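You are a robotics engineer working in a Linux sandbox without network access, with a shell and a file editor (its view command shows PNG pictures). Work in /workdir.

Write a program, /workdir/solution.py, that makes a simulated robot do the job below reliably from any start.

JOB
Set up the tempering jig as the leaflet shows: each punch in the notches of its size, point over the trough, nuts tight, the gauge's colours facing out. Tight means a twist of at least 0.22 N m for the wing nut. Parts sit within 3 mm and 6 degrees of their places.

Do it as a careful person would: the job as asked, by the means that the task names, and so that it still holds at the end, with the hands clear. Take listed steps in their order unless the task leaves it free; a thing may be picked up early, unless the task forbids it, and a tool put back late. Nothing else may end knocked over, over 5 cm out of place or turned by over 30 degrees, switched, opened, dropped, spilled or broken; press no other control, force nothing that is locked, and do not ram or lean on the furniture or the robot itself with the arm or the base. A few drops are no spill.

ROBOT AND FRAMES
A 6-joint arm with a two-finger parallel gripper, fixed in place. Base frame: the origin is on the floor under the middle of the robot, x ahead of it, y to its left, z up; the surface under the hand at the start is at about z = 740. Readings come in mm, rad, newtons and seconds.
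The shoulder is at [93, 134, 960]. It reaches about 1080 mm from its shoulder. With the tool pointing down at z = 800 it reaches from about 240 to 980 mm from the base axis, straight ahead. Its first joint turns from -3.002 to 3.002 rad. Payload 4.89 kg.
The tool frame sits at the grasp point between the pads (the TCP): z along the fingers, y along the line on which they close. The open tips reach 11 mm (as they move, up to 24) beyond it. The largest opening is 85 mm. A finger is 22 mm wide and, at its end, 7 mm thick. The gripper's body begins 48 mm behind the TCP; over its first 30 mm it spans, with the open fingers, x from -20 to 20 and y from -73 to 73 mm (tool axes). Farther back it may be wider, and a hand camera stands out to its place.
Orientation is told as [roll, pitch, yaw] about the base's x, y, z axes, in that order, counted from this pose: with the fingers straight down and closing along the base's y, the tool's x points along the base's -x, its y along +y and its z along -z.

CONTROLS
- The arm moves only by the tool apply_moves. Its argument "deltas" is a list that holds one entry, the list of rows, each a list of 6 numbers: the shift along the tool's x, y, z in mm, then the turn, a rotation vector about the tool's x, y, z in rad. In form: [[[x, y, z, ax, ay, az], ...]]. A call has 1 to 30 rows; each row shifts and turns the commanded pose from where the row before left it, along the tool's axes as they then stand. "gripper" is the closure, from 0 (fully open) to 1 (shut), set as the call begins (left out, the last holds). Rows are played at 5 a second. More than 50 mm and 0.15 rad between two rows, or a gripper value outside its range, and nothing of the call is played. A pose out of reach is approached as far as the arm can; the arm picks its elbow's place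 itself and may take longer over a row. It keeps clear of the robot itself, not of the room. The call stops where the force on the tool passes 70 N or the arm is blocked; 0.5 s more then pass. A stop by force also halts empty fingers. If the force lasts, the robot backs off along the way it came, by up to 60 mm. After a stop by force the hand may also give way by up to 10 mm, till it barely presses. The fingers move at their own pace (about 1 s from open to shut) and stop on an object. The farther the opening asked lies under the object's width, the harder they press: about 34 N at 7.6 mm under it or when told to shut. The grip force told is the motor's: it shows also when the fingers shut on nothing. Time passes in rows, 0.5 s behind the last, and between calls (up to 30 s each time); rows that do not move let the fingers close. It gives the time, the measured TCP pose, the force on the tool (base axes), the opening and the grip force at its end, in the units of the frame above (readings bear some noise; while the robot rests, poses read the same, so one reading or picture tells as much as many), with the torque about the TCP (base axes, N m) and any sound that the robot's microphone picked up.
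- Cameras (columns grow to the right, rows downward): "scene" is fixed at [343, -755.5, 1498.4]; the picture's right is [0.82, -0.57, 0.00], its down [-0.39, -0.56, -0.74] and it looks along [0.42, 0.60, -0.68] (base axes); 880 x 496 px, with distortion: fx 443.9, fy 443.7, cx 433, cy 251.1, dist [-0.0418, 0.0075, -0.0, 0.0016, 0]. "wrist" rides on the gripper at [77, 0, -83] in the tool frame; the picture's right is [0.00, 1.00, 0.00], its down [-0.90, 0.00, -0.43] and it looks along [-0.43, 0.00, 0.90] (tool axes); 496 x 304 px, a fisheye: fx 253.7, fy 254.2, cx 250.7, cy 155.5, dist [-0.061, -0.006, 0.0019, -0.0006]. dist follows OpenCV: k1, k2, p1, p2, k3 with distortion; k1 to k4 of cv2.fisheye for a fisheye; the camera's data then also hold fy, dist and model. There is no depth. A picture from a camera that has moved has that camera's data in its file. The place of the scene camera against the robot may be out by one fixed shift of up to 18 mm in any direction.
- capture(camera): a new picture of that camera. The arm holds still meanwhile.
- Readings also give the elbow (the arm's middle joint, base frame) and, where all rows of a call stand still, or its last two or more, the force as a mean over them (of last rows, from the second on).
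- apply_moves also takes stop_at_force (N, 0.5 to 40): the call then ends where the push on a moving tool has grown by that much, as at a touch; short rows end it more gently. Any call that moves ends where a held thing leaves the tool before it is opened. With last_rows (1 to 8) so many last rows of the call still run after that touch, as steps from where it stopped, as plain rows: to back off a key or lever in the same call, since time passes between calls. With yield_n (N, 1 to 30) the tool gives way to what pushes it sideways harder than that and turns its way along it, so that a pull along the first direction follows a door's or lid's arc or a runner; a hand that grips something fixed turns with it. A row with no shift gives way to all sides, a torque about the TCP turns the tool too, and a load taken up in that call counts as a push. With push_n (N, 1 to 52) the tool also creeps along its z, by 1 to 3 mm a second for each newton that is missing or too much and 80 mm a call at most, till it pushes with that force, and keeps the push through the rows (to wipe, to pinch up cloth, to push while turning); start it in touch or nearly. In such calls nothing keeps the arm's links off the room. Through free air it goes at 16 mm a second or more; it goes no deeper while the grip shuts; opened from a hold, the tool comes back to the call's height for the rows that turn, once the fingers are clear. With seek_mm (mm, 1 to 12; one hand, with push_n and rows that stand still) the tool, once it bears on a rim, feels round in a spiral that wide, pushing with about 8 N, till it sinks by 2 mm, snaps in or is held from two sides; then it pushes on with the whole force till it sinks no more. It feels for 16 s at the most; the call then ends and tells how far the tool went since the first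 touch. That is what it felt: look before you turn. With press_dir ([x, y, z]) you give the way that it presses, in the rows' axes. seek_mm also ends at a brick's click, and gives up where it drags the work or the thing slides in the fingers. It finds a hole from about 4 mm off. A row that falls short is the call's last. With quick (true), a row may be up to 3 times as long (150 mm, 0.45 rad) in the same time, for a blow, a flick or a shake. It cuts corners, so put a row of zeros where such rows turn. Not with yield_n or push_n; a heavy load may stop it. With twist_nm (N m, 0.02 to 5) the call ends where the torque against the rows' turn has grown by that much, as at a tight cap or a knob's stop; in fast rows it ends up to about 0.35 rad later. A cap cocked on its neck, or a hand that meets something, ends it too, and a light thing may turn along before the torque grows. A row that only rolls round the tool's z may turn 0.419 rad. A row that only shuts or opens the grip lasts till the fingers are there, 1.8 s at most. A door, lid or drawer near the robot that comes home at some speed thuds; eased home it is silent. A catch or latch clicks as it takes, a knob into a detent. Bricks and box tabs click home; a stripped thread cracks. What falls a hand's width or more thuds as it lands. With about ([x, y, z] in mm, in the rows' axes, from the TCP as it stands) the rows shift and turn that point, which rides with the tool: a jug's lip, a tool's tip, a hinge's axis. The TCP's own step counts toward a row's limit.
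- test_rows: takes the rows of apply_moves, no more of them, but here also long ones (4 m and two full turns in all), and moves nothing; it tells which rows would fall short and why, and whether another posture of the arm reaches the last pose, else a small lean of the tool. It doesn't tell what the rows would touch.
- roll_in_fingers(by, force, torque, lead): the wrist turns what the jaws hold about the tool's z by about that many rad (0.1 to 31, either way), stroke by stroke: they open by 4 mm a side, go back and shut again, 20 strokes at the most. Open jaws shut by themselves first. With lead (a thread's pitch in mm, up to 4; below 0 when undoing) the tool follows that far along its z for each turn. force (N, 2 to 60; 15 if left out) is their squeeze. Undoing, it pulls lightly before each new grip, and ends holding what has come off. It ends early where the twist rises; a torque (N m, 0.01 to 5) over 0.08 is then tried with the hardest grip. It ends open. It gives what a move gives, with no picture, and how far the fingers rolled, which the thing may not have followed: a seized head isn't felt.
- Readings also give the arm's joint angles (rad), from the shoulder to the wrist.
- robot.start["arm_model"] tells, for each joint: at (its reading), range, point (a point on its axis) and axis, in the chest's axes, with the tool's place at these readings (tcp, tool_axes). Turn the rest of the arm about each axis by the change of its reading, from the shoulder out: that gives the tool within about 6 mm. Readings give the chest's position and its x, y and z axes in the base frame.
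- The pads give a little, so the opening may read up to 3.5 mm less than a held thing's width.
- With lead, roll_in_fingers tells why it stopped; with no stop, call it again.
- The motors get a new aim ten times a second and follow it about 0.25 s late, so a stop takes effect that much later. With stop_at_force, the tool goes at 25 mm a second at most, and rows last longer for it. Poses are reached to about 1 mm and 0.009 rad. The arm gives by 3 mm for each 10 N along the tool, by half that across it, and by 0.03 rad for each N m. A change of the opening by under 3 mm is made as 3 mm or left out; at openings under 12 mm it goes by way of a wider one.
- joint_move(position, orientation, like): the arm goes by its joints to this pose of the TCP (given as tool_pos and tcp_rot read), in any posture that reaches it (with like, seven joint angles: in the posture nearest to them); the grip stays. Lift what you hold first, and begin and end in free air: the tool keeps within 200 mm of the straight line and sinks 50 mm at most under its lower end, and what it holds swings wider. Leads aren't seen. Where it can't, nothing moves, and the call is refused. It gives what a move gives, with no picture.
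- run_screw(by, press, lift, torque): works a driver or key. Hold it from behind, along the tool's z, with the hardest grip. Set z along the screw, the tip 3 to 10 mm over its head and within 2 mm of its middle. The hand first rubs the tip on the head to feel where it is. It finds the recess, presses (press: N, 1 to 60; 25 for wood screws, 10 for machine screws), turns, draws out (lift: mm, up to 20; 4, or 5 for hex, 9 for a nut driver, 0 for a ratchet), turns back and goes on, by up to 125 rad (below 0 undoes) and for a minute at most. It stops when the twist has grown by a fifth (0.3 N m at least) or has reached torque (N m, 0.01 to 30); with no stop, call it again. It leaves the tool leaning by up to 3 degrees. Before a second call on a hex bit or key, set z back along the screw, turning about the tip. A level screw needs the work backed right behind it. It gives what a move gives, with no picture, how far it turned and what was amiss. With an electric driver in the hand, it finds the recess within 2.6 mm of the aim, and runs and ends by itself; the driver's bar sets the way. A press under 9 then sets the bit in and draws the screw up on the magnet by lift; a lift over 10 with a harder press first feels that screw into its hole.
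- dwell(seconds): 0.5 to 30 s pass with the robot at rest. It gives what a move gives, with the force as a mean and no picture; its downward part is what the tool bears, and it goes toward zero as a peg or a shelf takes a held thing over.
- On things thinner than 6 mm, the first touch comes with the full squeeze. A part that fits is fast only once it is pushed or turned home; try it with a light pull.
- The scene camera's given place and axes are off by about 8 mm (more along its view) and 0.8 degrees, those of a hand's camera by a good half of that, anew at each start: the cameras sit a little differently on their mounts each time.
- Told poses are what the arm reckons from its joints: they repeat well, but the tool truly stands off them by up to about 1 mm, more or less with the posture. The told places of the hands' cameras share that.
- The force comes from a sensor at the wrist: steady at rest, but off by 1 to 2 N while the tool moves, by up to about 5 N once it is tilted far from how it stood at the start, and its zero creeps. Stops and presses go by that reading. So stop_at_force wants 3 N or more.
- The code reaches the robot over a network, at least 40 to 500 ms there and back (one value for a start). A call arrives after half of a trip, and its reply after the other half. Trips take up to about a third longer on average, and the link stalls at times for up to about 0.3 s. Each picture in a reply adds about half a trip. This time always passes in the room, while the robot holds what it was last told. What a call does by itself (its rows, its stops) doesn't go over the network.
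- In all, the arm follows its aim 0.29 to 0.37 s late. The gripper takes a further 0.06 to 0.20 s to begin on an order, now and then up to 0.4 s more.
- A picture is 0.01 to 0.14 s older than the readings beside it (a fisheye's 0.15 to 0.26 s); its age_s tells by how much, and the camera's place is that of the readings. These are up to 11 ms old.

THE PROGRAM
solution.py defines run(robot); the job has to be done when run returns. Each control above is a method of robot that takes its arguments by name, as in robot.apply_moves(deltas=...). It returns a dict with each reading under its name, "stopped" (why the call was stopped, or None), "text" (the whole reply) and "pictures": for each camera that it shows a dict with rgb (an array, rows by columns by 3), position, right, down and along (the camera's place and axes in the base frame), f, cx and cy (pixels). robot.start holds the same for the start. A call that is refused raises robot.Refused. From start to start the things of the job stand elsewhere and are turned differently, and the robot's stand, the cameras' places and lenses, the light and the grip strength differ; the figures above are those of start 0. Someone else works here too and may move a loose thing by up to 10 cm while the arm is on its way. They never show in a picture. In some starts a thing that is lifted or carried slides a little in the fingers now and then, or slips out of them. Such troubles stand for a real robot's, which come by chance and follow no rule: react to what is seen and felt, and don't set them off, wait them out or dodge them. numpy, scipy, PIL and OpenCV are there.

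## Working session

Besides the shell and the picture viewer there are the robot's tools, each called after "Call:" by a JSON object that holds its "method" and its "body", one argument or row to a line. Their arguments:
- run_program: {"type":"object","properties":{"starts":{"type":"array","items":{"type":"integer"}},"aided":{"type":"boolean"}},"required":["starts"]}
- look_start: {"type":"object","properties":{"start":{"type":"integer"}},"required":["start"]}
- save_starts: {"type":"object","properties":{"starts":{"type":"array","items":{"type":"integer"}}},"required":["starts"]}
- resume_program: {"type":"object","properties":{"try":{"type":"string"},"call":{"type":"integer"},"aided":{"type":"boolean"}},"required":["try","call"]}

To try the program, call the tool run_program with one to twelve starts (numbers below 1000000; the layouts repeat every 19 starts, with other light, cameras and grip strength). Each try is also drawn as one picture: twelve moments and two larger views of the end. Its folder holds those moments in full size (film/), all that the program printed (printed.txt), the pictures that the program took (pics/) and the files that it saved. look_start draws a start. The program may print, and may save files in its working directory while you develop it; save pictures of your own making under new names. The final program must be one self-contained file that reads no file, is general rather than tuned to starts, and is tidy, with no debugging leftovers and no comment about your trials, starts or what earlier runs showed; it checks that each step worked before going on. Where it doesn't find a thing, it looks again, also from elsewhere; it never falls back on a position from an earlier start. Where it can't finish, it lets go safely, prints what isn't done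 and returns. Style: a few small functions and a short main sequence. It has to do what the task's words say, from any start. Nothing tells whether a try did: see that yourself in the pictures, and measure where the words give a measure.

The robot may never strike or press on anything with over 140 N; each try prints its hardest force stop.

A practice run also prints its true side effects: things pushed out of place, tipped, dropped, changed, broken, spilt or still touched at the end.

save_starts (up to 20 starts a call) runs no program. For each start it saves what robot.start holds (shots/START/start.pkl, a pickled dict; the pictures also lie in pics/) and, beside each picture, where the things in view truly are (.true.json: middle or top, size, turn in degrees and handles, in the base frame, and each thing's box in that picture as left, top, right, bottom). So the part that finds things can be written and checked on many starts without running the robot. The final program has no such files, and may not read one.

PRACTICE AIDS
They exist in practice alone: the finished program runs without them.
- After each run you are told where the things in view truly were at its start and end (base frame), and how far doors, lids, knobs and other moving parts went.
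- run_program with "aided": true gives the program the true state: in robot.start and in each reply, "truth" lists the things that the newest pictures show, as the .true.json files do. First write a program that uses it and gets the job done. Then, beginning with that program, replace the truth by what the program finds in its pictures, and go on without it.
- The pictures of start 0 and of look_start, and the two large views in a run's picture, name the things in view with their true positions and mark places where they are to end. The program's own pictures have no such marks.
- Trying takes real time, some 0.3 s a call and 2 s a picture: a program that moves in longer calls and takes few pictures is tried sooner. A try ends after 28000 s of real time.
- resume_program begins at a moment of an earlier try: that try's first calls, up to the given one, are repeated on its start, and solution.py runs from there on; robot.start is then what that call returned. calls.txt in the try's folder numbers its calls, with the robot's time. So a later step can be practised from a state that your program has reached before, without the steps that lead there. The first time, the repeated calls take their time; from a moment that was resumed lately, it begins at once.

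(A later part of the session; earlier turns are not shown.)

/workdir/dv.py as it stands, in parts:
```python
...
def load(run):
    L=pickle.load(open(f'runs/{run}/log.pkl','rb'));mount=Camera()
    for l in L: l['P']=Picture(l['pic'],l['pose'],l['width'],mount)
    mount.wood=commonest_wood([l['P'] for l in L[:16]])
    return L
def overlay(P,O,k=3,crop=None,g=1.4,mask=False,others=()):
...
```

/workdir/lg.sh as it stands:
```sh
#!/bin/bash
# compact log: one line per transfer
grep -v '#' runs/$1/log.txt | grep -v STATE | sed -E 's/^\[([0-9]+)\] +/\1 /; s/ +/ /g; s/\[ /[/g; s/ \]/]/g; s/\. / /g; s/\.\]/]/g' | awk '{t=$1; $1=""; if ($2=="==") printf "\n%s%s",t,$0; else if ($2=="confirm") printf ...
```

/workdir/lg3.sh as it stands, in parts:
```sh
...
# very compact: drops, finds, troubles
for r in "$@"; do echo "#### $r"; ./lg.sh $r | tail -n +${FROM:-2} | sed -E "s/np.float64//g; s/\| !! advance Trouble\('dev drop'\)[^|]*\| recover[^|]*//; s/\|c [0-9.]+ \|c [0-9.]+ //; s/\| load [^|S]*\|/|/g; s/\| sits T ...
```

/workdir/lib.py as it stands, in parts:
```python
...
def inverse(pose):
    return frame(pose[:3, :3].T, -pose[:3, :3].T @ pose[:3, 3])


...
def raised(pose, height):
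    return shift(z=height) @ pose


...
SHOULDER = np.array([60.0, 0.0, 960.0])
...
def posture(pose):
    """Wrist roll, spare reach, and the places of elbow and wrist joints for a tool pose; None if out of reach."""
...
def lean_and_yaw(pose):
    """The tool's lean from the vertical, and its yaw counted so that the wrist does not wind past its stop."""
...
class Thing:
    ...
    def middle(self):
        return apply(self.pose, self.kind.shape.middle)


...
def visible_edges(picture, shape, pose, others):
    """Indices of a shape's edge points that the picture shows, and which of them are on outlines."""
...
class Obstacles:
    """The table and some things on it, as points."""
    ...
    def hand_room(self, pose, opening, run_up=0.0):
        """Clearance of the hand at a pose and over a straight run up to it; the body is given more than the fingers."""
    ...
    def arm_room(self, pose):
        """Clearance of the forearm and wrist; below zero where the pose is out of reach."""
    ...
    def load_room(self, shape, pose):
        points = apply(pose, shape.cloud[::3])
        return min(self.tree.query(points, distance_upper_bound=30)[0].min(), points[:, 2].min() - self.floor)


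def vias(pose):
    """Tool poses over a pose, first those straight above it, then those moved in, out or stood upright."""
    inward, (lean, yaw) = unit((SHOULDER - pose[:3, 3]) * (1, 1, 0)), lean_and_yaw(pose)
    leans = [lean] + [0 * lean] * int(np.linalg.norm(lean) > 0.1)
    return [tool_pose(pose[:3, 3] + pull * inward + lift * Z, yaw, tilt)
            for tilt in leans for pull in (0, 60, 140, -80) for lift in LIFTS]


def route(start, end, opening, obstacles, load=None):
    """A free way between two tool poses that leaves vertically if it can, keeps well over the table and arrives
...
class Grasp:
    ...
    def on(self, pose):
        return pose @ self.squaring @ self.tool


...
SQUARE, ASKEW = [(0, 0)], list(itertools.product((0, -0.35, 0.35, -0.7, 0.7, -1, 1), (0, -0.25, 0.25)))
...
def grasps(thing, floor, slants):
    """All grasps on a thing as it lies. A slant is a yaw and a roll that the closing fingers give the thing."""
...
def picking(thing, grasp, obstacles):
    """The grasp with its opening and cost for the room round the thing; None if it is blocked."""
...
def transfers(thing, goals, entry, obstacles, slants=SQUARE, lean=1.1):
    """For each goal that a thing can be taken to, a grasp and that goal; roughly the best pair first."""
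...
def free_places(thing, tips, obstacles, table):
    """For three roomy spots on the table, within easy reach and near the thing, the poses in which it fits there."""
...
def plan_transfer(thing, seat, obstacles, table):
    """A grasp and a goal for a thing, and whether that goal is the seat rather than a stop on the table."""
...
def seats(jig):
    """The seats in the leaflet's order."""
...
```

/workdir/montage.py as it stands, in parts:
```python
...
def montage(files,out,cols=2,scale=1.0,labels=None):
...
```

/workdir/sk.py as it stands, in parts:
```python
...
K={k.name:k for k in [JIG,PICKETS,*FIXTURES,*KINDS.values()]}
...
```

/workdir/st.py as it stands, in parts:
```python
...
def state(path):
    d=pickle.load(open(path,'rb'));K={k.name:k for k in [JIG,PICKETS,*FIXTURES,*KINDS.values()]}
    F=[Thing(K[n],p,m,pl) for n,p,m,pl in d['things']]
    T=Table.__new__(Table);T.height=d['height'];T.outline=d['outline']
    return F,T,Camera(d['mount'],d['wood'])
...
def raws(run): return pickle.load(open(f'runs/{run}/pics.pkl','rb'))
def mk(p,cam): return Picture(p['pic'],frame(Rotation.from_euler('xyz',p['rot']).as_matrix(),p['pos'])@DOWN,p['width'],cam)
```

```bash
cd /workdir && awk '/== nut \[ *903. -460/{f=1} f{print}' runs/024_start51/log.txt | grep -v capture | cut -c1-250 | head -40
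```

```text
[1472] == nut [ 903. -460.  750.] (False, 20.5, 34, 20, 20, [520.0, -420.0, 749.0])
[1478] #615 t1275 apply {'gripper': 0.5941176470588235, 'rows': 18, 'sum': [-215.49, 68.62, 99.11, -0.2, -0.26, -1.33]} -> p[881.7, -457.2, 820.8] r[-0.005, -0.349, -0.244] F[-0.1, 0.0, 1.1] M[0.09, 0.01, -0.03] w33.9 g0.1  {'mean force': [-0.12, 0.1
[1479]   confirm [-0.6  0.   0.   0.   3.9 -0. ] 0.71
[1479] #617 t1276 apply {'rows': 1, 'sum': [-0.66, 0.35, 15.22, -0.0, -0.0, -0.0]} -> p[887.3, -458.6, 807.1] r[-0.005, -0.349, -0.244] F[-0.1, 0.2, 0.1] M[0.03, -0.04, -0.02] w33.9 g0.1  
[1482] #618 t1279 apply {'stop_at_force': 6, 'rows': 11, 'sum': [-0.07, 0.38, 40.11, -0.0, -0.0, -0.0]} -> p[900.9, -461.9, 769.4] r[-0.004, -0.347, -0.236] F[-0.4, 0.1, 0.8] M[0.04, -0.02, 0.0] w33.9 g0.1  {'mean force': [0.02, 0.15, 0.92]}
[1483]   confirm [ 0.3  0.   0.1 -0.  -5.8  0. ] 0.73
[1485] #620 t1281 apply {'gripper': 1.0, 'rows': 1, 'sum': [0.0, 0.0, 0.0, 0.0, 0.0, 0.0]} -> p[900.6, -461.9, 770.4] r[-0.003, -0.349, -0.236] F[0.4, 0.1, 3.5] M[0.06, 0.01, -0.02] w11.9 g34.2  {'mean force': [-0.05, 0.22, 2.08]}
[1486] #621 t1282 apply {'rows': 1, 'sum': [0.0, 0.0, 0.0, 0.0, 0.0, 0.0]} -> p[900.6, -461.9, 770.4] r[-0.003, -0.349, -0.236] F[0.1, 0.3, 3.4] M[0.04, -0.05, -0.02] w11.9 g34.2  {'mean force': [0.21, 0.17, 3.31]}
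[1488] #622 t1284 apply {'gripper': 0.5941176470588235, 'rows': 1, 'sum': [0.0, 0.0, 0.0, 0.0, 0.0, 0.0]} -> p[900.7, -461.6, 769.0] r[-0.003, -0.349, -0.236] F[-0.1, 0.3, 0.6] M[0.02, -0.02, -0.02] w34.3 g0.0  {'mean force': [0.08, 0.34, 1.45]}
[1488] #623 t1284 apply {'rows': 1, 'sum': [0.0, 0.0, 0.0, 0.0, 0.0, 0.0]} -> p[900.7, -461.6, 769.1] r[-0.003, -0.349, -0.236] F[0.1, 0.5, 0.6] M[-0.01, 0.02, -0.04] w34.3 g0.1  {'mean force': [0.02, 0.41, 0.62]}
[1490] #624 t1286 apply {'rows': 5, 'sum': [0.86, -0.58, -54.96, 0.01, -0.0, 0.01]} -> p[882.0, -457.6, 819.7] r[-0.005, -0.352, -0.244] F[0.1, 0.0, 0.3] M[0.08, 0.02, -0.04] w34.3 g0.0  
[1490] !! pick Lost('the nut could not be got hold of') 0.73
[1490] recover the nut could not be got hold of [ 882.  -457.6  819.7] 34.3
[1492] #625 t1289 apply {'gripper': 0.0, 'rows': 9, 'sum': [25.73, -10.57, -65.47, -0.08, 0.1, -0.23]} -> p[836.1, -460.2, 874.4] r[0.005, -0.249, -0.004] F[-0.4, 0.7, 0.6] M[-0.02, -0.06, -0.03] w84.7 g0.1  {'mean force': [-0.52, 0.7, 0.35]}
[1495] #627 t1294 apply {'gripper': 0.0, 'rows': 19, 'sum': [17.87, 51.63, 3.88, 0.07, -0.14, 1.55]} -> p[860.3, -404.6, 872.6] r[0.311, -0.168, -1.599] F[0.3, 0.0, 0.7] M[0.08, 0.06, -0.02] w84.7 g0.1  {'mean force': [-0.04, -0.12, 0.39]}
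[1499] #629 t1299 apply {'gripper': 0.0, 'rows': 19, 'sum': [-18.05, 56.17, -2.18, 0.11, 0.1, 1.6]} -> p[890.2, -460.4, 889.5] r[0.002, 0.304, -3.141] F[-0.8, 0.8, 0.7] M[-0.04, -0.07, -0.05] w84.7 g0.1  {'mean force': [-0.48, 0.68, 0.61]}
[1503] #631 t1306 apply {'gripper': 0.0, 'rows': 28, 'sum': [17.36, -76.57, 2.15, -0.22, -0.15, -2.66]} -> p[807.7, -407.3, 843.6] r[0.019, -0.602, -0.531] F[0.9, -0.6, 0.3] M[0.17, 0.12, -0.01] w84.7 g0.0  {'mean force': [0.98, -0.28, 0.44]}
[1510] fallen nut[902, -457, 749]:0.64/90/17 [0.29 0.96 0.  ] [0.67 0.91 0.25 0.42]
[1513] == nut [ 902. -457.  749.] (False, 20.5, 34, 20, 36, [520.0, -420.0, 749.0])
[1518] #633 t1318 apply {'gripper': 0.5941176470588235, 'rows': 10, 'sum': [-66.71, -11.62, 63.11, -0.11, 0.25, -0.25]} -> p[882.6, -453.3, 820.4] r[0.005, -0.346, -0.251] F[0.1, -0.1, 1.2] M[0.1, 0.05, -0.03] w34.3 g0.1  {'mean force': [0.32, 0.23, 
[1519]   confirm [-0.3  0.1  0.  -0.3 -0.9 -0. ] 0.81
[1520] #635 t1319 apply {'rows': 1, 'sum': [-0.29, -0.02, 15.05, 0.0, -0.0, 0.0]} -> p[887.7, -454.9, 806.0] r[0.005, -0.346, -0.251] F[-0.2, 0.4, 0.8] M[0.02, 0.0, -0.03] w34.3 g0.1  
[1521] #636 t1322 apply {'stop_at_force': 6, 'rows': 10, 'sum': [-0.03, 0.03, 39.88, 0.0, -0.0, 0.0]} -> p[900.9, -458.2, 768.3] r[0.001, -0.351, -0.25] F[0.5, 0.3, 0.6] M[0.04, 0.09, -0.05] w34.3 g0.0  {'mean force': [0.21, 0.28, 0.56]}
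[1522]   confirm [-0.2  0.1 -0.2 -0.8 -2.8 -0. ] 0.67
[1523] #638 t1324 apply {'stop_at_force': 3, 'rows': 10, 'sum': [2.19, -0.16, 6.06, 0.0, -0.0, -0.0]} -> p[901.0, -458.5, 765.8] r[0.001, -0.351, -0.25] F[0.4, 0.4, 1.2] M[0.01, 0.07, -0.03] w34.3 g0.1 stopped in row 6: the force on the tool changed 
[1524] #639 t1325 apply {'gripper': 1.0, 'rows': 1, 'sum': [0.0, 0.0, 0.0, 0.0, 0.0, 0.0]} -> p[901.1, -459.5, 769.8] r[-0.002, -0.354, -0.249] F[-0.8, -0.9, 6.0] M[-0.01, 0.01, -0.06] w11.9 g33.9  {'mean force': [-0.04, -0.49, 3.94]}
[1525] #640 t1326 apply {'rows': 1, 'sum': [0.0, 0.0, 0.0, 0.0, 0.0, 0.0]} -> p[901.2, -459.4, 769.8] r[0.0, -0.354, -0.249] F[-0.5, -0.7, 6.3] M[0.02, 0.03, -0.05] w11.9 g33.9  {'mean force': [-0.72, -0.89, 6.21]}
[1527] #641 t1328 apply {'gripper': 0.5941176470588235, 'rows': 1, 'sum': [0.0, 0.0, 0.0, 0.0, 0.0, 0.0]} -> p[901.2, -459.3, 769.8] r[0.0, -0.356, -0.249] F[0.1, 0.5, 0.1] M[0.0, 0.01, -0.04] w34.3 g0.1  {'mean force': [0.17, 0.28, 0.56]}
[1528] #642 t1330 apply {'rows': 1, 'sum': [0.0, 0.0, 0.0, 0.0, 0.0, 0.0]} -> p[901.2, -459.3, 769.9] r[0.0, -0.356, -0.249] F[0.2, 0.2, 0.2] M[0.05, 0.02, -0.04] w34.3 g0.0  {'mean force': [0.12, 0.28, 0.42]}
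[1529] #643 t1331 apply {'rows': 5, 'sum': [0.38, 1.13, -55.34, -0.0, 0.01, 0.0]} -> p[883.1, -452.2, 817.3] r[0.005, -0.347, -0.251] F[-0.2, -0.2, 0.3] M[0.09, -0.04, -0.01] w34.3 g0.2  
[1529] !! pick Lost('the nut could not be got hold of') 0.67
[1529] recover the nut could not be got hold of [ 883.1 -452.2  817.3] 34.3
[1530] #644 t1334 apply {'gripper': 0.0, 'rows': 9, 'sum': [26.71, -12.16, -66.66, -0.07, 0.1, -0.24]} -> p[835.5, -456.3, 873.0] r[0.0, -0.249, -0.004] F[0.5, 0.3, 0.4] M[0.04, 0.06, -0.01] w85.0 g0.0  {'mean force': [-0.18, 0.33, 0.18]}
[1534] #646 t1339 apply {'gripper': 0.0, 'rows': 19, 'sum': [17.06, 51.95, 3.51, 0.07, -0.14, 1.55]} -> p[860.0, -400.8, 871.4] r[0.306, -0.167, -1.6] F[0.2, -0.3, 0.9] M[0.12, 0.05, -0.01] w85.0 g0.0  {'mean force': [0.14, -0.12, 0.8]}
[1537] #648 t1344 apply {'gripper': 0.0, 'rows': 19, 'sum': [-17.64, 56.95, -2.62, 0.11, 0.1, 1.59]} -> p[890.9, -457.4, 889.2] r[-0.002, 0.297, 3.138] F[-0.2, 0.4, 0.1] M[-0.01, -0.03, -0.04] w85.0 g0.1  {'mean force': [-0.03, 0.48, 0.37]}
[1542] #650 t1351 apply {'gripper': 0.0, 'rows': 28, 'sum': [17.26, -77.33, 2.37, -0.22, -0.16, -2.66]} -> p[808.1, -404.2, 843.2] r[0.021, -0.597, -0.531] F[1.1, -0.4, 0.3] M[0.16, 0.14, -0.04] w85.0 g0.0  {'mean force': [0.89, -0.54, 0.39]}
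[1548] fallen nut[903, -454, 749]:0.63/90/17 [0.29 0.96 0.  ] [0.66 0.92 0.23 0.43]
[1551] == nut [ 903. -454.  749.] (False, 20.5, 34, 20, 36, [520.0, -420.0, 749.0])
[1556] #652 t1363 apply {'gripper': 0.5941176470588235, 'rows': 10, 'sum': [-67.49, -9.93, 63.22, -0.1, 0.25, -0.23]} -> p[883.9, -449.7, 819.7] r[-0.002, -0.349, -0.269] F[-0.1, 0.1, 0.7] M[0.07, 0.03, -0.02] w34.6 g0.0  {'mean force': [0.12, -0.09,
[1557]   confirm [ 0.1 -0.  -0.2 -2.8 -9.2  0. ] 0.7
```

```bash
cd /workdir && cat sk.py st.py; cat > t30.py <<'E'
from sk import *
import sys
run,seek,st=sys.argv[1:4]
F,T,cam=state(f'runs/{run}/{st}.pkl')
d=pickle.load(open(f'runs/{run}/{seek}.pkl','rb'))
n,p,m=d['best'];b=Thing(K[n],p)
seat=seats(F[0].pose)[sum(t.placed for t in F)]
l=[t for t in F if t.kind is b.kind and not t.placed]
l=min(l,key=lambda t:np.linalg.norm(t.middle-SHOULDER))
O=Obstacles([t for t in F if t is not l],T)
print(b.middle,b.pose,[(t.kind.name,t.middle.round()) for t in F if not t.placed])
for g in grasps(b,O.floor,SQUARE):
    r=picking(b,g,O)
    if g.width>30: print(g.width,np.degrees(lean_and_yaw(g.on(b.pose))[0]).round(),g.cost,r and r.cost)
for tips in b.kind.ways_to_lie:
    for goals in free_places(b,tips,O,T):
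        print(tips,len(goals),goals[0][:3,3],len(list(transfers(b,goals,20,O))))
E
export OMP_NUM_THREADS=1 OPENBLAS_NUM_THREADS=1; python t30.py 024_start51 seek817 s16
```

```text
from st import *
K={k.name:k for k in [JIG,PICKETS,*FIXTURES,*KINDS.values()]}
_R={}
def case(path):
    d=pickle.load(open(path,'rb'));run=path.split('/')[1]
    if run not in _R: _R.clear();_R[run]=raws(run)
    cam=Camera(d['mount'],d['wood']);P=[mk(_R[run][i],cam) for i in d['caps']]
    T=Table.__new__(Table);T.height=d['height'];c=np.r_[np.mean(d['area'],1),T.height]
    return d,P,Ground(c,P,[Thing(K[n],p) for n,p in d['known']],T)
def show(P,t,k=1.5): return [overlay(p,[t.model],k,(t.middle,420,330)) for p in P]
if __name__=='__main__':
    import sys;ims=[]
    for path in sys.argv[1:]:
        d,P,g=case(path);ims+=show(P,Thing(K[d['best'][0]],d['best'][1]))
    montage(ims,'tmp/a.png',4,1)
from dv import *
def state(path):
    d=pickle.load(open(path,'rb'));K={k.name:k for k in [JIG,PICKETS,*FIXTURES,*KINDS.values()]}
    F=[Thing(K[n],p,m,pl) for n,p,m,pl in d['things']]
    T=Table.__new__(Table);T.height=d['height'];T.outline=d['outline']
    return F,T,Camera(d['mount'],d['wood'])
def pics(run,cam):
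    out=[]
    for p in pickle.load(open(f'runs/{run}/pics.pkl','rb')):
        out.append(Picture(p['pic'],frame(Rotation.from_euler('xyz',p['rot']).as_matrix(),p['pos'])@DOWN,p['width'],cam))
    return out
def first_stock(run): return sorted(glob.glob(f'runs/{run}/stock*.pkl'),key=lambda s:int(s.split('stock')[1][:-4]))[0]
def raws(run): return pickle.load(open(f'runs/{run}/pics.pkl','rb'))
def mk(p,cam): return Picture(p['pic'],frame(Rotation.from_euler('xyz',p['rot']).as_matrix(),p['pos'])@DOWN,p['width'],cam)
[ 528.18 -428.7   749.15] [[   0.87    0.26    0.42  523.57]
 [   0.4     0.13   -0.91 -418.71]
 [  -0.29    0.96    0.01  749.02]
 [   0.      0.      0.      1.  ]] [('jig', array([ 645., -155.,  786.])), ('block', array([ 750., -545.,  764.])), ('leaflet', array([ 936., -148.,  873.])), ('rack', array([ 660., -738.,  761.])), ('pickets', array([ 660., -738.,  867.])), ('cover', array([623., 287., 757.])), ('gauge', array([438., -90., 755.])), ('thermometer', array([ 652., -499.,  754.])), ('nut', array([ 903., -460.,  750.]))]
39.20829615231541 [-0.  0.  0.] 1.8 None
39.20829615231541 [-0.  0.  0.] 1.0 None
39.20829615231541 [-0.  0.  0.] 1.8 4.677304144868969
39.20829615231541 [-0.  0.  0.] 1.0 6.5285002671159615
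(array([-0.35, -0.  , -0.  ]), array([0.35, 0.  , 0.  ]), array([-0.5, -0. , -0. ]), array([0.5, 0. , 0. ])) 48 [ 520.  -420.   743.9] 0
(array([-0.35, -0.  , -0.  ]), array([0.35, 0.  , 0.  ]), array([-0.5, -0. , -0. ]), array([0.5, 0. , 0. ])) 48 [ 520.  -520.   743.9] 0
(array([-0.35, -0.  , -0.  ]), array([0.35, 0.  , 0.  ]), array([-0.5, -0. , -0. ]), array([0.5, 0. , 0. ])) 48 [ 420.  -420.   743.9] 0
(array([1.57, 0.  , 0.  ]),) 12 [ 520.   -420.    749.38] 12
(array([1.57, 0.  , 0.  ]),) 12 [ 520.   -520.    749.38] 12
(array([1.57, 0.  , 0.  ]),) 12 [ 420.   -420.    749.38] 12
```

```bash
cd /workdir && for r in runs/019* runs/02[0-3]*; do ./lg.sh ${r#runs/} | grep -E "== nut" | sed "s/^/${r#runs/} /; s/np.float64//" | cut -c1-210; done | grep -v "True, 16.5" | head -70
```

```text
019_start1 326 == nut [560 -379 749] (False, (39.5), 54, 20, 49, [480.0, -420.0, 743.0]) |c 0.7 |c 0.74 |w39.9 | load [0 0 0] 1.0 |low [-0.1 -0.5 -1.6 | find ['nut'] -> nut[478, -420, 752]:0.62/1/1 1
019_start1 568 == nut [817 -619 749] None | !! advance Trouble('the nut could not be reached') 0.36 | recover the nut could not be reached [504.7 -117.9 866.2] 85.1 | find 14 -> trough[845, -71, 749]:0.49 small
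019_start1 760 == nut [817 -619 749] None | !! advance Trouble('the nut could not be reached') 0.22 | recover the nut could not be reached [876 -436.6 855] 85.1 | !! advance Trouble('dev: too many surveys') 0.2
019_start12 372 == nut [622 -462 750] (False, (39.5), 54, 0, 1, [440.0, -500.0, 749.0]) | !! confirm Lost('the nut was lost') 0.0 | recover the nut was lost [628.7 -464.6 819.8] 53.3 | find ['thermometer', 'nut
019_start12 411 == nut [611 -532 749] (False, (39.5), 56, 2, 0, [440.0, -500.0, 749.0]) |c 0.6 |c 0.68 |w39.2 | load [0.4 0.6 31.3] 1.01 |low [-0.2 -0.4 0.5 | find ['thermometer', 'nut'] -> nut[441, -510, 749]:
019_start12 452 == nut [441 -510 749] (False, (38.8), 53, 2, 62, [440.0, -520.0, 745.0]) |c 0.68 |c 0.75 |w39.2 | load [0 0 0] 1.0 |low [-0.4 -0.3 -0.6 | find ['thermometer', 'nut'] -> nut[439, -521, 752]:0.65/
019_start12 540 == nut [835 -350 749] (False, (39.5), 54, 20, 49, [440.0, -500.0, 744.0]) |c 0.63 |c 0.7 |w40.0 | !! lower Trouble('a move was cut short') 0.7 | recover a move was cut short [742.8 -384.9 840.1]
019_start12 583 == nut [770 -351 752] (False, (38.4), 52, 20, 6, [420.0, -260.0, 744.0]) |c 0.6 |c 0.61 | !! pick Lost('the nut was lost') 0.61 | recover the nut was lost [752.4 -343 824.1] 51.8 | find ['thermo
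019_start5 315 == nut [413 -353 749] (False, (39.5), 54, 30, 40, [420.0, -360.0, 744.0]) |c 0.68 |c 0.66 |w40.0 | load [1.8 -3 43.8] 1.01 |low [-0.1 -0.8 -0.6 | find ['nut'] -> nut[422, -360, 752]:0.62/1/1 1
019_start5 376 == nut [792 -535 749] (False, (39.5), 54, 20, 50, [480.0, -380.0, 744.0]) |c 0.47 |c 0.59 |w40.0 | load [2.3 -3.4 68.8] 1.07 |low [-0 -0 -1.8 | find ['nut'] -> nut[479, -380, 752]:0.59/0/-0 1
019_start7 406 == nut [753 -353 750] (False, (39.5), 54, 30, 39, [360.0, -300.0, 744.0]) |c 0.77 |c 0.77 |w40.0 | load [1.1 0.9 12.5] 1.34 SLID |low [0.1 -0.4 -1 | find ['small punch', 'medium punch', 'large pu
019_start7 731 == nut [844 -641 750] (False, (39.5), 54, 30, 40, [420.0, -680.0, 744.0]) |c 0.82 |c 0.85 |w40.0 | load [-2.2 3.4 -31.3] 1.1 |low [-0.7 -0.5 -1.1 | find ['small punch', 'medium punch', 'large pun
020_start19 938 == nut [621 -469 748] (False, (39.5), 54, 30, 40, [620.0, -400.0, 743.0]) |c 0.75 |c 0.7 |w40.0 | load [0 0 0] 1.0 |low [0.3 -0.6 -1.2 | find ['nut'] -> nut[620, -400, 751]:0.67/1/-0 1
020_start19 1231 == nut [930 -442 748] (False, (39.5), 54, 20, 19, [700.0, -320.0, 748.0]) |c 0.6 |c 0.72 |w40.0 | load [0 0 0] 1.0 |low [-0.4 0.4 -0.4 | find ['nut'] -> nut[703, -330, 748]:0.70/90/17 1
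020_start19 1269 == nut [703 -330 748] (False, (38.8), 53, 30, 40, [700.0, -320.0, 743.0]) |c 0.68 |c 0.72 |w0.0 | load [1.7 -4 -193.8] 1.09 | !! lower Trouble('the nut slipped') 0.72 | recover the nut slipped 
020_start19 1311 == nut [695 -263 748] (False, (38.8), 53, 11, 60, [700.0, -320.0, 743.0]) |c 0.7 |c 0.63 | !! pick Lost('the nut was lost') 0.63 | recover the nut was lost [681.7 -275.5 812.8] 53.1 | find ['nu
020_start19 1346 == nut [692 -262 748] (False, (38.8), 53, 10, 60, [700.0, -320.0, 743.0]) |c 0.72 |c 0.62 | !! pick Lost('the nut was lost') 0.62 | recover the nut was lost [679.2 -272.5 812] 52.9 | find ['nut
020_start19 1379 == nut [689 -261 748] (False, (38.8), 53, 10, 60, [680.0, -320.0, 743.0]) |c 0.72 |c 0.65 | !! pick Lost('the nut was lost') 0.65 | recover the nut was lost [675.7 -272.6 812.2] 52.9 | find ['n
020_start19 1414 == nut [687 -259 748] (False, (38.4), 52, 10, 61, [680.0, -320.0, 743.0]) |c 0.75 |c 0.61 | !! pick Lost('the nut was lost') 0.61 | recover the nut was lost [678.7 -274.6 819] 52.4 | find ['nut
020_start20 1199 == nut [562 -378 750] (False, (39.5), 54, 30, 39, [560.0, -380.0, 744.0]) |c 0.83 |c 0.85 |w40.0 | load [0 0 0] 1.0 |low [-0.4 0.4 -0.3 | find ['nut'] -> nut[561, -380, 752]:0.61/1/0 1
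020_start20 1606 == nut [819 -618 750] None | !! advance Trouble('the nut could not be reached') 0.3 | recover the nut could not be reached [870.9 -526.1 843.8] 85.2 | !! advance Trouble('dev: too many surveys'
020_start31 965 == nut [622 -463 750] (False, (39.5), 54, 0, 0, [580.0, -440.0, 750.0]) |c 0.69 |c 0.64 |w40.1 | load [0 0 0] 1.0 |low [0.3 -0 -0.5 | find ['nut'] -> nut[570, -442, 750]:0.60/90/-17 1
020_start31 1002 == nut [570 -442 750] (False, (38.8), 53, 10, 60, [560.0, -440.0, 745.0]) |c 0.54 |c 0.68 | !! pick Lost('the nut was lost') 0.68 | recover the nut was lost [552.3 -445.7 815.5] 53.0 | find ['n
020_start31 1283 == nut [835 -350 750] (False, (39.5), 54, 30, 39, [720.0, -320.0, 745.0]) |c 0.8 |c 0.76 |w40.1 | load [-0.2 -0.6 -68.8] 1.01 |low [-0.2 -0.7 -1.3 | find ['nut'] -> nut[720, -320, 753]:0.63/1/-
020_start35 914 == nut [628 -426 749] (False, (39.5), 48, 30, 40, [560.0, -440.0, 744.0]) |c 0.59 |c 0.65 |w40.0 | load [0 0 0] 1.0 |low [0.5 -0.5 -1.7 | find ['nut'] -> nut[560, -441, 752]:0.58/1/1 1
020_start35 1199 == nut [952 -334 749] (False, (39.5), 54, 20, 19, [560.0, -460.0, 749.0]) |c 0.61 |c 0.72 |w40.0 | load [0 0 0] 1.0 |low [0.3 -0.1 0 | find ['nut'] -> nut[563, -471, 749]:0.65/90/-17 1
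020_start35 1238 == nut [563 -471 749] (False, (38.8), 53, 10, 60, [560.0, -480.0, 744.0]) |c 0.71 |c 0.71 | !! pick Lost('the nut was lost') 0.71 | recover the nut was lost [566.9 -486.9 821.5] 52.8 | find ['n
023_start21 2055 == nut [400 -247 750] (False, (39.5), 53, 19, 41, [400.0, -220.0, 745.0]) |c 0.58 |c 0.71 |w40.0 | load [0 0 0] 1.0 |low [-0.3 -0.4 -1.1 | fallen nut[399, -221, 752]:0.56/0/0 [0 -0 1] [0.58 0.9
023_start21 2122 == nut [387 -345 750] (False, (39.5), 53, 29, 31, [380.0, -340.0, 745.0]) |c 0.78 |c 0.71 |w40.0 | load [-2.1 3.9 -18.8] 1.06 |low [-0.5 0 -0.8 | fallen nut[378, -340, 752]:0.60/0/0 [0.01 0 1] 
023_start21 2358 == nut [586 -179 749] (False, (39.2), 53, 0, 61, [580.0, -280.0, 745.0]) |c 0.68 |c 0.69 |w39.2 | load [0 0 0] 1.0 |low [-0.1 -0.4 -1.2 | fallen nut[569, -291, 752]:0.61/0/-0 [-0 -0 1] [0.64 0.
023_start21 2445 == nut [573 -255 749] (False, (39.2), 53, 0, 62, [580.0, -280.0, 745.0]) |c 0.66 |c 0.73 |w39.2 | load [0 0 0] 1.0 |low [-0.2 -0.9 -0.7 | fallen nut[575, -299, 752]:0.62/0/-0 [-0 -0 1] [0.65 0.
```

```bash
cd /workdir && cat > t31.py <<'E'
from sk import *
import sys
F,T,cam=state(f'runs/024_start45/s5.pkl')
seat=seats(F[0].pose)[5]
b=[t for t in F if t.kind is seat.kind and not t.placed][0]
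O=Obstacles([t for t in F if t is not b],T)
g,goal,fin=plan_transfer(b,seat,O,T)
a=g.on(b.pose);print(a,goal,posture(a)['spare'],lean_and_yaw(a),lean_and_yaw(goal@g.tool))
st=raised(a,12);en=raised(goal@g.tool,20);load=(b.kind.shape,inverse(g.tool))
for nm,p in (('s',st),('e',en)):
  for v in vias(p):
    print(nm,v[:3,3].round(),round(O.arm_room(v)),round(O.hand_room(v,16)),round(O.load_room(load[0],v@load[1])),posture(v) and round(posture(v)['roll'],2),end=' | ')
print(route(st,en,16.5,O,load))
E
export OMP_NUM_THREADS=1 OPENBLAS_NUM_THREADS=1; python t31.py
```

```text
[[  -0.82    0.42    0.39  956.96]
 [   0.46    0.89    0.02 -426.15]
 [  -0.34    0.2    -0.92  771.91]
 [   0.      0.      0.      1.  ]] [[  0.5   -0.87   0.   440.  ]
 [  0.87   0.5    0.   100.  ]
 [  0.     0.     1.   748.87]
 [  0.     0.     0.     1.  ]] 10.492841950857496 (array([ 0.02, -0.4 ,  0.  ]), np.float64(-0.4759762989994365)) (array([ 0.4 , -0.01,  0.  ]), np.float64(1.0118177997208953))
s [ 957. -426.  784.] 19 3 12 -0.12 | s [ 957. -426.  799.] 24 5 27 -0.12 | s [ 957. -426.  819.] 28 5 47 -0.12 | s [ 957. -426.  844.] 35 1 72 -0.12 | s [ 957. -426.  874.] 45 1 102 -0.12 | s [ 957. -426.  914.] -1 2 142 None | s [ 957. -426.  964.] -1 15 192 None | s [ 957. -426. 1034.] -1 48 262 None | s [ 957. -426. 1104.] -1 95 332 None | s [ 903. -400.  784.] 35 -4 4 -0.14 | s [ 903. -400.  799.] 43 -4 6 -0.14 | s [ 903. -400.  819.] 52 -2 10 -0.14 | s [ 903. -400.  844.] 61 1 15 -0.14 | s [ 903. -400.  874.] 73 10 21 -0.14 | s [ 903. -400.  914.] 92 23 29 -0.14 | s [ 903. -400.  964.] 115 37 192 -0.14 | s [ 903. -400. 1034.] 161 95 262 -0.14 | s [ 903. -400. 1104.] -1 95 332 None | s [ 831. -366.  784.] 87 12 1 -0.16 | s [ 831. -366.  799.] 97 20 6 -0.16 | s [ 831. -366.  819.] 106 29 11 -0.16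 | s [ 831. -366.  844.] 117 41 17 -0.16 | s [ 831. -366.  874.] 132 60 26 -0.16 | s [ 831. -366.  914.] 148 89 142 -0.16 | s [ 831. -366.  964.] 172 95 192 -0.16 | s [ 831. -366. 1034.] 209 95 262 -0.16 | s [ 831. -366. 1104.] 256 95 332 -0.16 | s [1029. -460.  784.] -1 15 12 None | s [1029. -460.  799.] -1 29 27 None | s [1029. -460.  819.] -1 29 47 None | s [1029. -460.  844.] -1 29 72 None | s [1029. -460.  874.] -1 32 102 None | s [1029. -460.  914.] -1 40 142 None | s [1029. -460.  964.] -1 47 192 None | s [1029. -460. 1034.] -1 85 262 None | s [1029. -460. 1104.] -1 95 332 None | s [ 957. -426.  784.] -1 2 -3 None | s [ 957. -426.  799.] -1 2 12 None | s [ 957. -426.  819.] -1 2 32 None | s [ 957. -426.  844.] -1 3 57 None | s [ 957. -426.  874.] -1 5 87 None | s [ 957. -426.  914.] -1 0 127 None | s [ 957. -426.  964.] -1 3 177 None | s [ 957. -426. 1034.] -1 50 247 None | s [ 957. -426. 1104.] -1 95 317 None | s [ 903. -400.  784.] -1 -4 -3 None | s [ 903. -400.  799.] -1 -4 11 None | s [ 903. -400.  819.] -1 -4 15 None | s [ 903. -400.  844.] -1 -4 20 None | s [ 903. -400.  874.] -1 -3 26 None | s [ 903. -400.  914.] -1 8 127 None | s [ 903. -400.  964.] -1 31 177 None | s [ 903. -400. 1034.] -1 65 247 None | s [ 903. -400. 1104.] -1 95 317 None | s [ 831. -366.  784.] 46 6 -3 -0.13 | s [ 831. -366.  799.] 53 17 9 -0.13 | s [ 831. -366.  819.] 63 30 14 -0.13 | s [ 831. -366.  844.] 73 42 20 -0.13 | s [ 831. -366.  874.] 86 55 29 -0.13 | s [ 831. -366.  914.] 105 70 127 -0.13 | s [ 831. -366.  964.] 130 95 177 -0.13 | s [ 831. -366. 1034.] 176 95 247 -0.13 | s [ 831. -366. 1104.] -1 95 317 None | s [1029. -460.  784.] -1 20 -3 None | s [1029. -460.  799.] -1 28 12 None | s [1029. -460.  819.] -1 28 32 None | s [1029. -460.  844.] -1 28 57 None | s [1029. -460.  874.]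 -1 30 87 None | s [1029. -460.  914.] -1 38 127 None | s [1029. -460.  964.] -1 55 177 None | s [1029. -460. 1034.] -1 88 247 None | s [1029. -460. 1104.] -1 95 317 None | e [440.  91. 792.] 128 23 20 -1.41 | e [440.  91. 807.] 143 38 35 -1.41 | e [440.  91. 827.] 163 58 55 -1.41 | e [440.  91. 852.] 188 83 80 -1.41 | e [440.  91. 882.] 218 95 110 -1.41 | e [440.  91. 922.] 258 95 150 -1.41 | e [440.  91. 972.] 308 95 200 -1.41 | e [ 440.   91. 1042.] 364 95 270 -1.41 | e [ 440.   91. 1112.] 423 95 340 -1.41 | e [382.  77. 792.] 128 23 20 -1.53 | e [382.  77. 807.] 143 38 35 -1.53 | e [382.  77. 827.] 163 58 55 -1.53 | e [382.  77. 852.] 188 83 80 -1.53 | e [382.  77. 882.] 218 95 110 -1.53 | e [382.  77. 922.] 258 95 150 -1.53 | e [382.  77. 972.] 308 95 200 -1.53 | e [ 382.   77. 1042.] 378 95 270 -1.53 | e [ 382.   77. 1112.] 448 95 340 -1.53 | e [304.  58. 792.] -1 23 20 None | e [304.  58. 807.] -1 38 35 None | e [304.  58. 827.] -1 58 55 None | e [304.  58. 852.] -1 83 80 None | e [304.  58. 882.] -1 95 110 None | e [304.  58. 922.] -1 95 150 None | e [304.  58. 972.] -1 95 200 None | e [ 304.   58. 1042.] -1 95 270 None | e [ 304.   58. 1112.] -1 95 340 None | e [518. 110. 792.] 128 23 20 -1.3 | e [518. 110. 807.] 143 38 35 -1.3 | e [518. 110. 827.] 160 58 55 -1.3 | e [518. 110. 852.] 176 83 80 -1.3 | e [518. 110. 882.] 197 95 110 -1.3 | e [518. 110. 922.] 227 95 150 -1.3 | e [518. 110. 972.] 268 95 200 -1.3 | e [ 518.  110. 1042.] 329 95 270 -1.3 | e [ 518.  110. 1112.] 393 95 340 -1.3 | e [440.  91. 792.] 139 28 5 -1.13 | e [440.  91. 807.] 154 43 20 -1.13 | e [440.  91. 827.] 174 63 40 -1.13 | e [440.  91. 852.] 199 88 65 -1.13 | e [440.  91. 882.] 229 95 95 -1.13 | e [440.  91. 922.] 269 95 135 -1.13 | e [440.  91. 972.] 319 95 185 -1.13 | e [ 440.   91. 1042.]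 383 95 255 -1.13 | e [ 440.   91. 1112.] 441 95 325 -1.13 | e [382.  77. 792.] 139 28 5 -1.19 | e [382.  77. 807.] 154 43 20 -1.19 | e [382.  77. 827.] 174 63 40 -1.19 | e [382.  77. 852.] 199 88 65 -1.19 | e [382.  77. 882.] 229 95 95 -1.19 | e [382.  77. 922.] 269 95 135 -1.19 | e [382.  77. 972.] 319 95 185 -1.19 | e [ 382.   77. 1042.] 389 95 255 -1.19 | e [ 382.   77. 1112.] 459 95 325 -1.19 | e [304.  58. 792.] -1 28 5 None | e [304.  58. 807.] -1 43 20 None | e [304.  58. 827.] -1 63 40 None | e [304.  58. 852.] -1 88 65 None | e [304.  58. 882.] -1 95 95 None | e [304.  58. 922.] -1 95 135 None | e [304.  58. 972.] -1 95 185 None | e [ 304.   58. 1042.] -1 95 255 None | e [ 304.   58. 1112.] -1 95 325 None | e [518. 110. 792.] 139 28 5 -1.07 | e [518. 110. 807.] 154 43 20 -1.07 | e [518. 110. 827.] 174 63 40 -1.07 | e [518. 110. 852.] 199 88 65 -1.07 | e [518. 110. 882.] 225 95 95 -1.07 | e [518. 110. 922.] 254 95 135 -1.07 | e [518. 110. 972.] 293 95 185 -1.07 | e [ 518.  110. 1042.] 353 95 255 -1.07 | e [ 518.  110. 1112.] 415 95 325 -1.07 | None
```

```bash
cd /workdir && for r in runs/01[6-9]* runs/02[0-4]*; do [ -f $r/log.txt ] && ./lg.sh ${r#runs/} | grep -E "== [a-z ]+ \[(9[0-9][0-9]|10[0-9][0-9]) " | grep -v "== nut" | sed "s/^/${r#runs/} /; s/np.float64//" | cut -c1-200; done | head -40; ls tmp/old | head -30; diff <(sed -n '/^def grasps/,/^def strain/p' tmp/src_021/g_planning.py) <(sed -n '/^def grasps/,/^def strain/p' src/g_planning.py)
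```

```text
017_start12 458 == medium punch [939 -326 750] (True, 19, 33, 20, 19, array([719., 2., 785])) |c 0.64 |c 0.52 |w18.7 | load [-7.4 0 1.9 0 87.2 -0.1] sup 0.41 0.44 |low [1.8 0.3 2 | sits True [2.9 -0.1
017_start12 522 == large punch [913 -462 752] (True, 22, 36, 30, 30, array([717., -36., 783])) |c 0.57 |c 0.51 |w22.0 | load [-6.2 0 0.2 0 90.2 0] sup 0.3 0.35 SLID |low [0.2 -0.6 2.4 | sits True [-1.
017_start3 332 == medium punch [973 -522 750] (False, 19, 57, 38, 38, array([440., -460., 750])) |c 0.61 |c 0.6 |w19.2 | load [-2.3 0 2.9 0.1 -36.5 -0] sup 0.5 0.52 |low [0.6 -0.2 0.1
018_start1 812 == medium punch [920 -436 750] (True, 19, 33, 11, 0, [718.0, -48.0, 784.0]) |c 0.59 |c 0.53 |w20.1 | load [0 0 0] 1.0 |low [-0.2 -0.3 1.1 | sits True [0.2 0.6 -0.4 -106 -5.3 10.7] 0.67
018_start12 608 == medium punch [939 -326 750] (True, 19, 33, 20, 19, [720.0, 2.0, 784.0]) |c 0.59 |c 0.48 |w18.7 | load [0 0 0] 1.0 |low [0.1 0 0.1 | sits True [-0.3 -0.3 0.8 52.4 -11.4 -2] 0.63
018_start12 748 == large punch [911 -462 752] (True, 22, 36, 30, 30, [717.0, -36.0, 783.0]) |c 0.55 |c 0.53 |w22.0 | load [0 0 0] 1.0 |low [0.7 -0.9 -0.4 | sits True [1.6 -1.1 0.3 48.4 -0.8 0.6] 0.57
020_start19 614 == medium punch [955 -321 750] (True, 19, 33, 10, 10, [719.0, 3.0, 784.0]) |c 0.56 |c 0.66 |w18.9 | load [0 0 0] 1.0 |low [-0.1 -0.1 0.3 | butt [1.1 -0 0.3] | sits True [0.2 -0 -0.5 14
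020_start19 771 == sleeve [985 -433 762] (True, 18, 32, 30, 29, [725.0, 81.0, 750.0]) |c 0.6 |c 0.67 |w17.7 | load [0 0 0] 1.0 |low [-0.8 0.3 0.1 | sits True [-0.3 0.4 -0 -7.2 -0.3 1.2] 0.77
020_start20 671 == medium punch [922 -435 751] (True, 19, 33, 11, 0, [720.0, -47.0, 785.0]) |c 0.59 |c 0.62 |w19.6 | load [0 0 0] 1.0 |low [0.1 -0.1 0.5 | butt [0.7 -0.2 0.4] | sits True [-0.1 0.9 -0.
020_start31 590 == medium punch [938 -327 751] (True, 19, 33, 20, 20, [720.0, 2.0, 785.0]) |c 0.54 |c 0.69 |w18.7 | load [0 0 0] 1.0 |low [2.1 0.6 -0.5 | butt [-0.5 1.3 -0.2] | sits True [0.3 0.8 -0.1
020_start31 706 == large punch [913 -462 753] (True, 22, 36, 30, 29, [717.0, -36.0, 784.0]) |c 0.52 |c 0.54 |w22.1 | load [0 0 0] 1.0 |low [0.9 0.3 -0.5 | butt [0.5 0.4 -0.5] | sits True [-0 -0.2 -0.3
020_start35 868 == collar [914 -420 745] (True, 23, 37, 10, 9, [725.0, 80.0, 802.0]) |c 0.81 |c 0.82 |w22.5 | load [0 0 0] 1.0 |low [0.2 -0.2 0.2 | sits True [0.5 -0.3 0.4 -13 -32.1 1.7] 0.66 | find [
023_start25 1204 == medium punch [907 -282 750] (True, 19, 33, 0, 0, [718.0, 52.0, 785.0]) |c 0.67 |c 0.68 |w18.7 | DROP jig medium punch [70 -26 94] | !! advance Trouble('dev drop') 0.68 | recover de
023_start39 1168 == medium punch [921 -436 750] (True, 19, 33, 11, 0, [719.0, -48.0, 785.0]) |c 0.6 |c 0.62 |w20.0 | DROP mid medium punch [93 -111 95] | !! advance Trouble('dev drop') 0.62 | recover 
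024_start45 971 == small punch [966 -425 749] (False, 16, 24, 22, 22, [440.0, 100.0, 749.0]) |c 0.58 |c 0.59 |w16.5 | !! lower Trouble('there was no free way') 0.59 | recover there was no free way [95
024_start52 861 == medium punch [923 -452 750] (True, 19, 27, 15, 10, [670.0, -98.0, 784.0]) |c 0.54 |c 0.48 |w20.1 | load [0 0 0] 1.0 |low [0.1 0.5 1.2 | butt [1.3 -0.1 1.4] | sits True [-0.8 -0.3 0.
024_start58 967 == medium punch [921 -435 750] (True, 19, 33, 11, 0, [719.0, -47.0, 784.0]) |c 0.59 |c 0.6 |w19.9 | load [0 0 0] 1.0 |low [-0.1 0.1 0.7 | butt [0.6 0.2 0.8] | sits True [0.1 0.8 -0.7 -
found0.pkl
found1.pkl
found10.pkl
found11.pkl
found12.pkl
found13.pkl
found14.pkl
found15.pkl
found16.pkl
found17.pkl
found18.pkl
found2.pkl
found3.pkl
found4.pkl
found5.pkl
found6.pkl
found7.pkl
found8.pkl
found9.pkl
2a3,4
>     lowest = apply(thing.pose, thing.kind.shape.corners)[:, 2].min()
>     floor = lowest if lowest > floor + 4 else floor
7c9
<         if abs(closing[2]) > 0.45 or (yaw and thing.kind.shape.radius > 70):
---
>         if abs(closing[2]) > (0.45 if slants is SQUARE else 0.75) or (yaw and thing.kind.shape.radius > 50):
```

```bash
cd /workdir && grep -n -A12 "== collar \[ *880" runs/024_start48/log.txt | grep -E "capture|confirm" | head -6; cat > t32.py <<'E'
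from sk import *
import sys
F,T,cam=state(f'runs/024_start48/s14.pkl')
R=raws('024_start48')
d=pickle.load(open(sorted(glob.glob('runs/024_start48/seek*.pkl'))[1],'rb'));b=Thing(K[d['best'][0]],d['best'][1])
ims=[]
for i in map(int,sys.argv[1:]):
    P=mk(R[i],cam);ims.append(overlay(P,[b.model]+[t.model for t in F if t.kind.name in('block','thermometer')],2,mask=True))
    print(len(visible_edges(P,*b.model,[])[0]))
montage(ims,'tmp/a.png',2,1)
E
ls runs/024_start48/seek*
```

```text
612-[1123] #473 capture 156
613-[1123]   confirm [-0.4 -0.   0.  -0.  -0.  -5.1] 0.82
616-[1126] #476 capture 157
617-[1126] !! confirm Lost('the collar could not be got hold of') 0.0
621-[1130] #479 capture 158
632-[1147] #488 capture 162
runs/024_start48/seek471.pkl
runs/024_start48/seek486.pkl
runs/024_start48/seek501.pkl
runs/024_start48/seek516.pkl
runs/024_start48/seek531.pkl
runs/024_start48/seek546.pkl
runs/024_start48/seek561.pkl
runs/024_start48/seek576.pkl
runs/024_start48/seek591.pkl
runs/024_start48/seek606.pkl
runs/024_start48/seek621.pkl
```

```bash
cd /workdir && export OMP_NUM_THREADS=1 OPENBLAS_NUM_THREADS=1; python t32.py 156 157
```

```text
90
90
```

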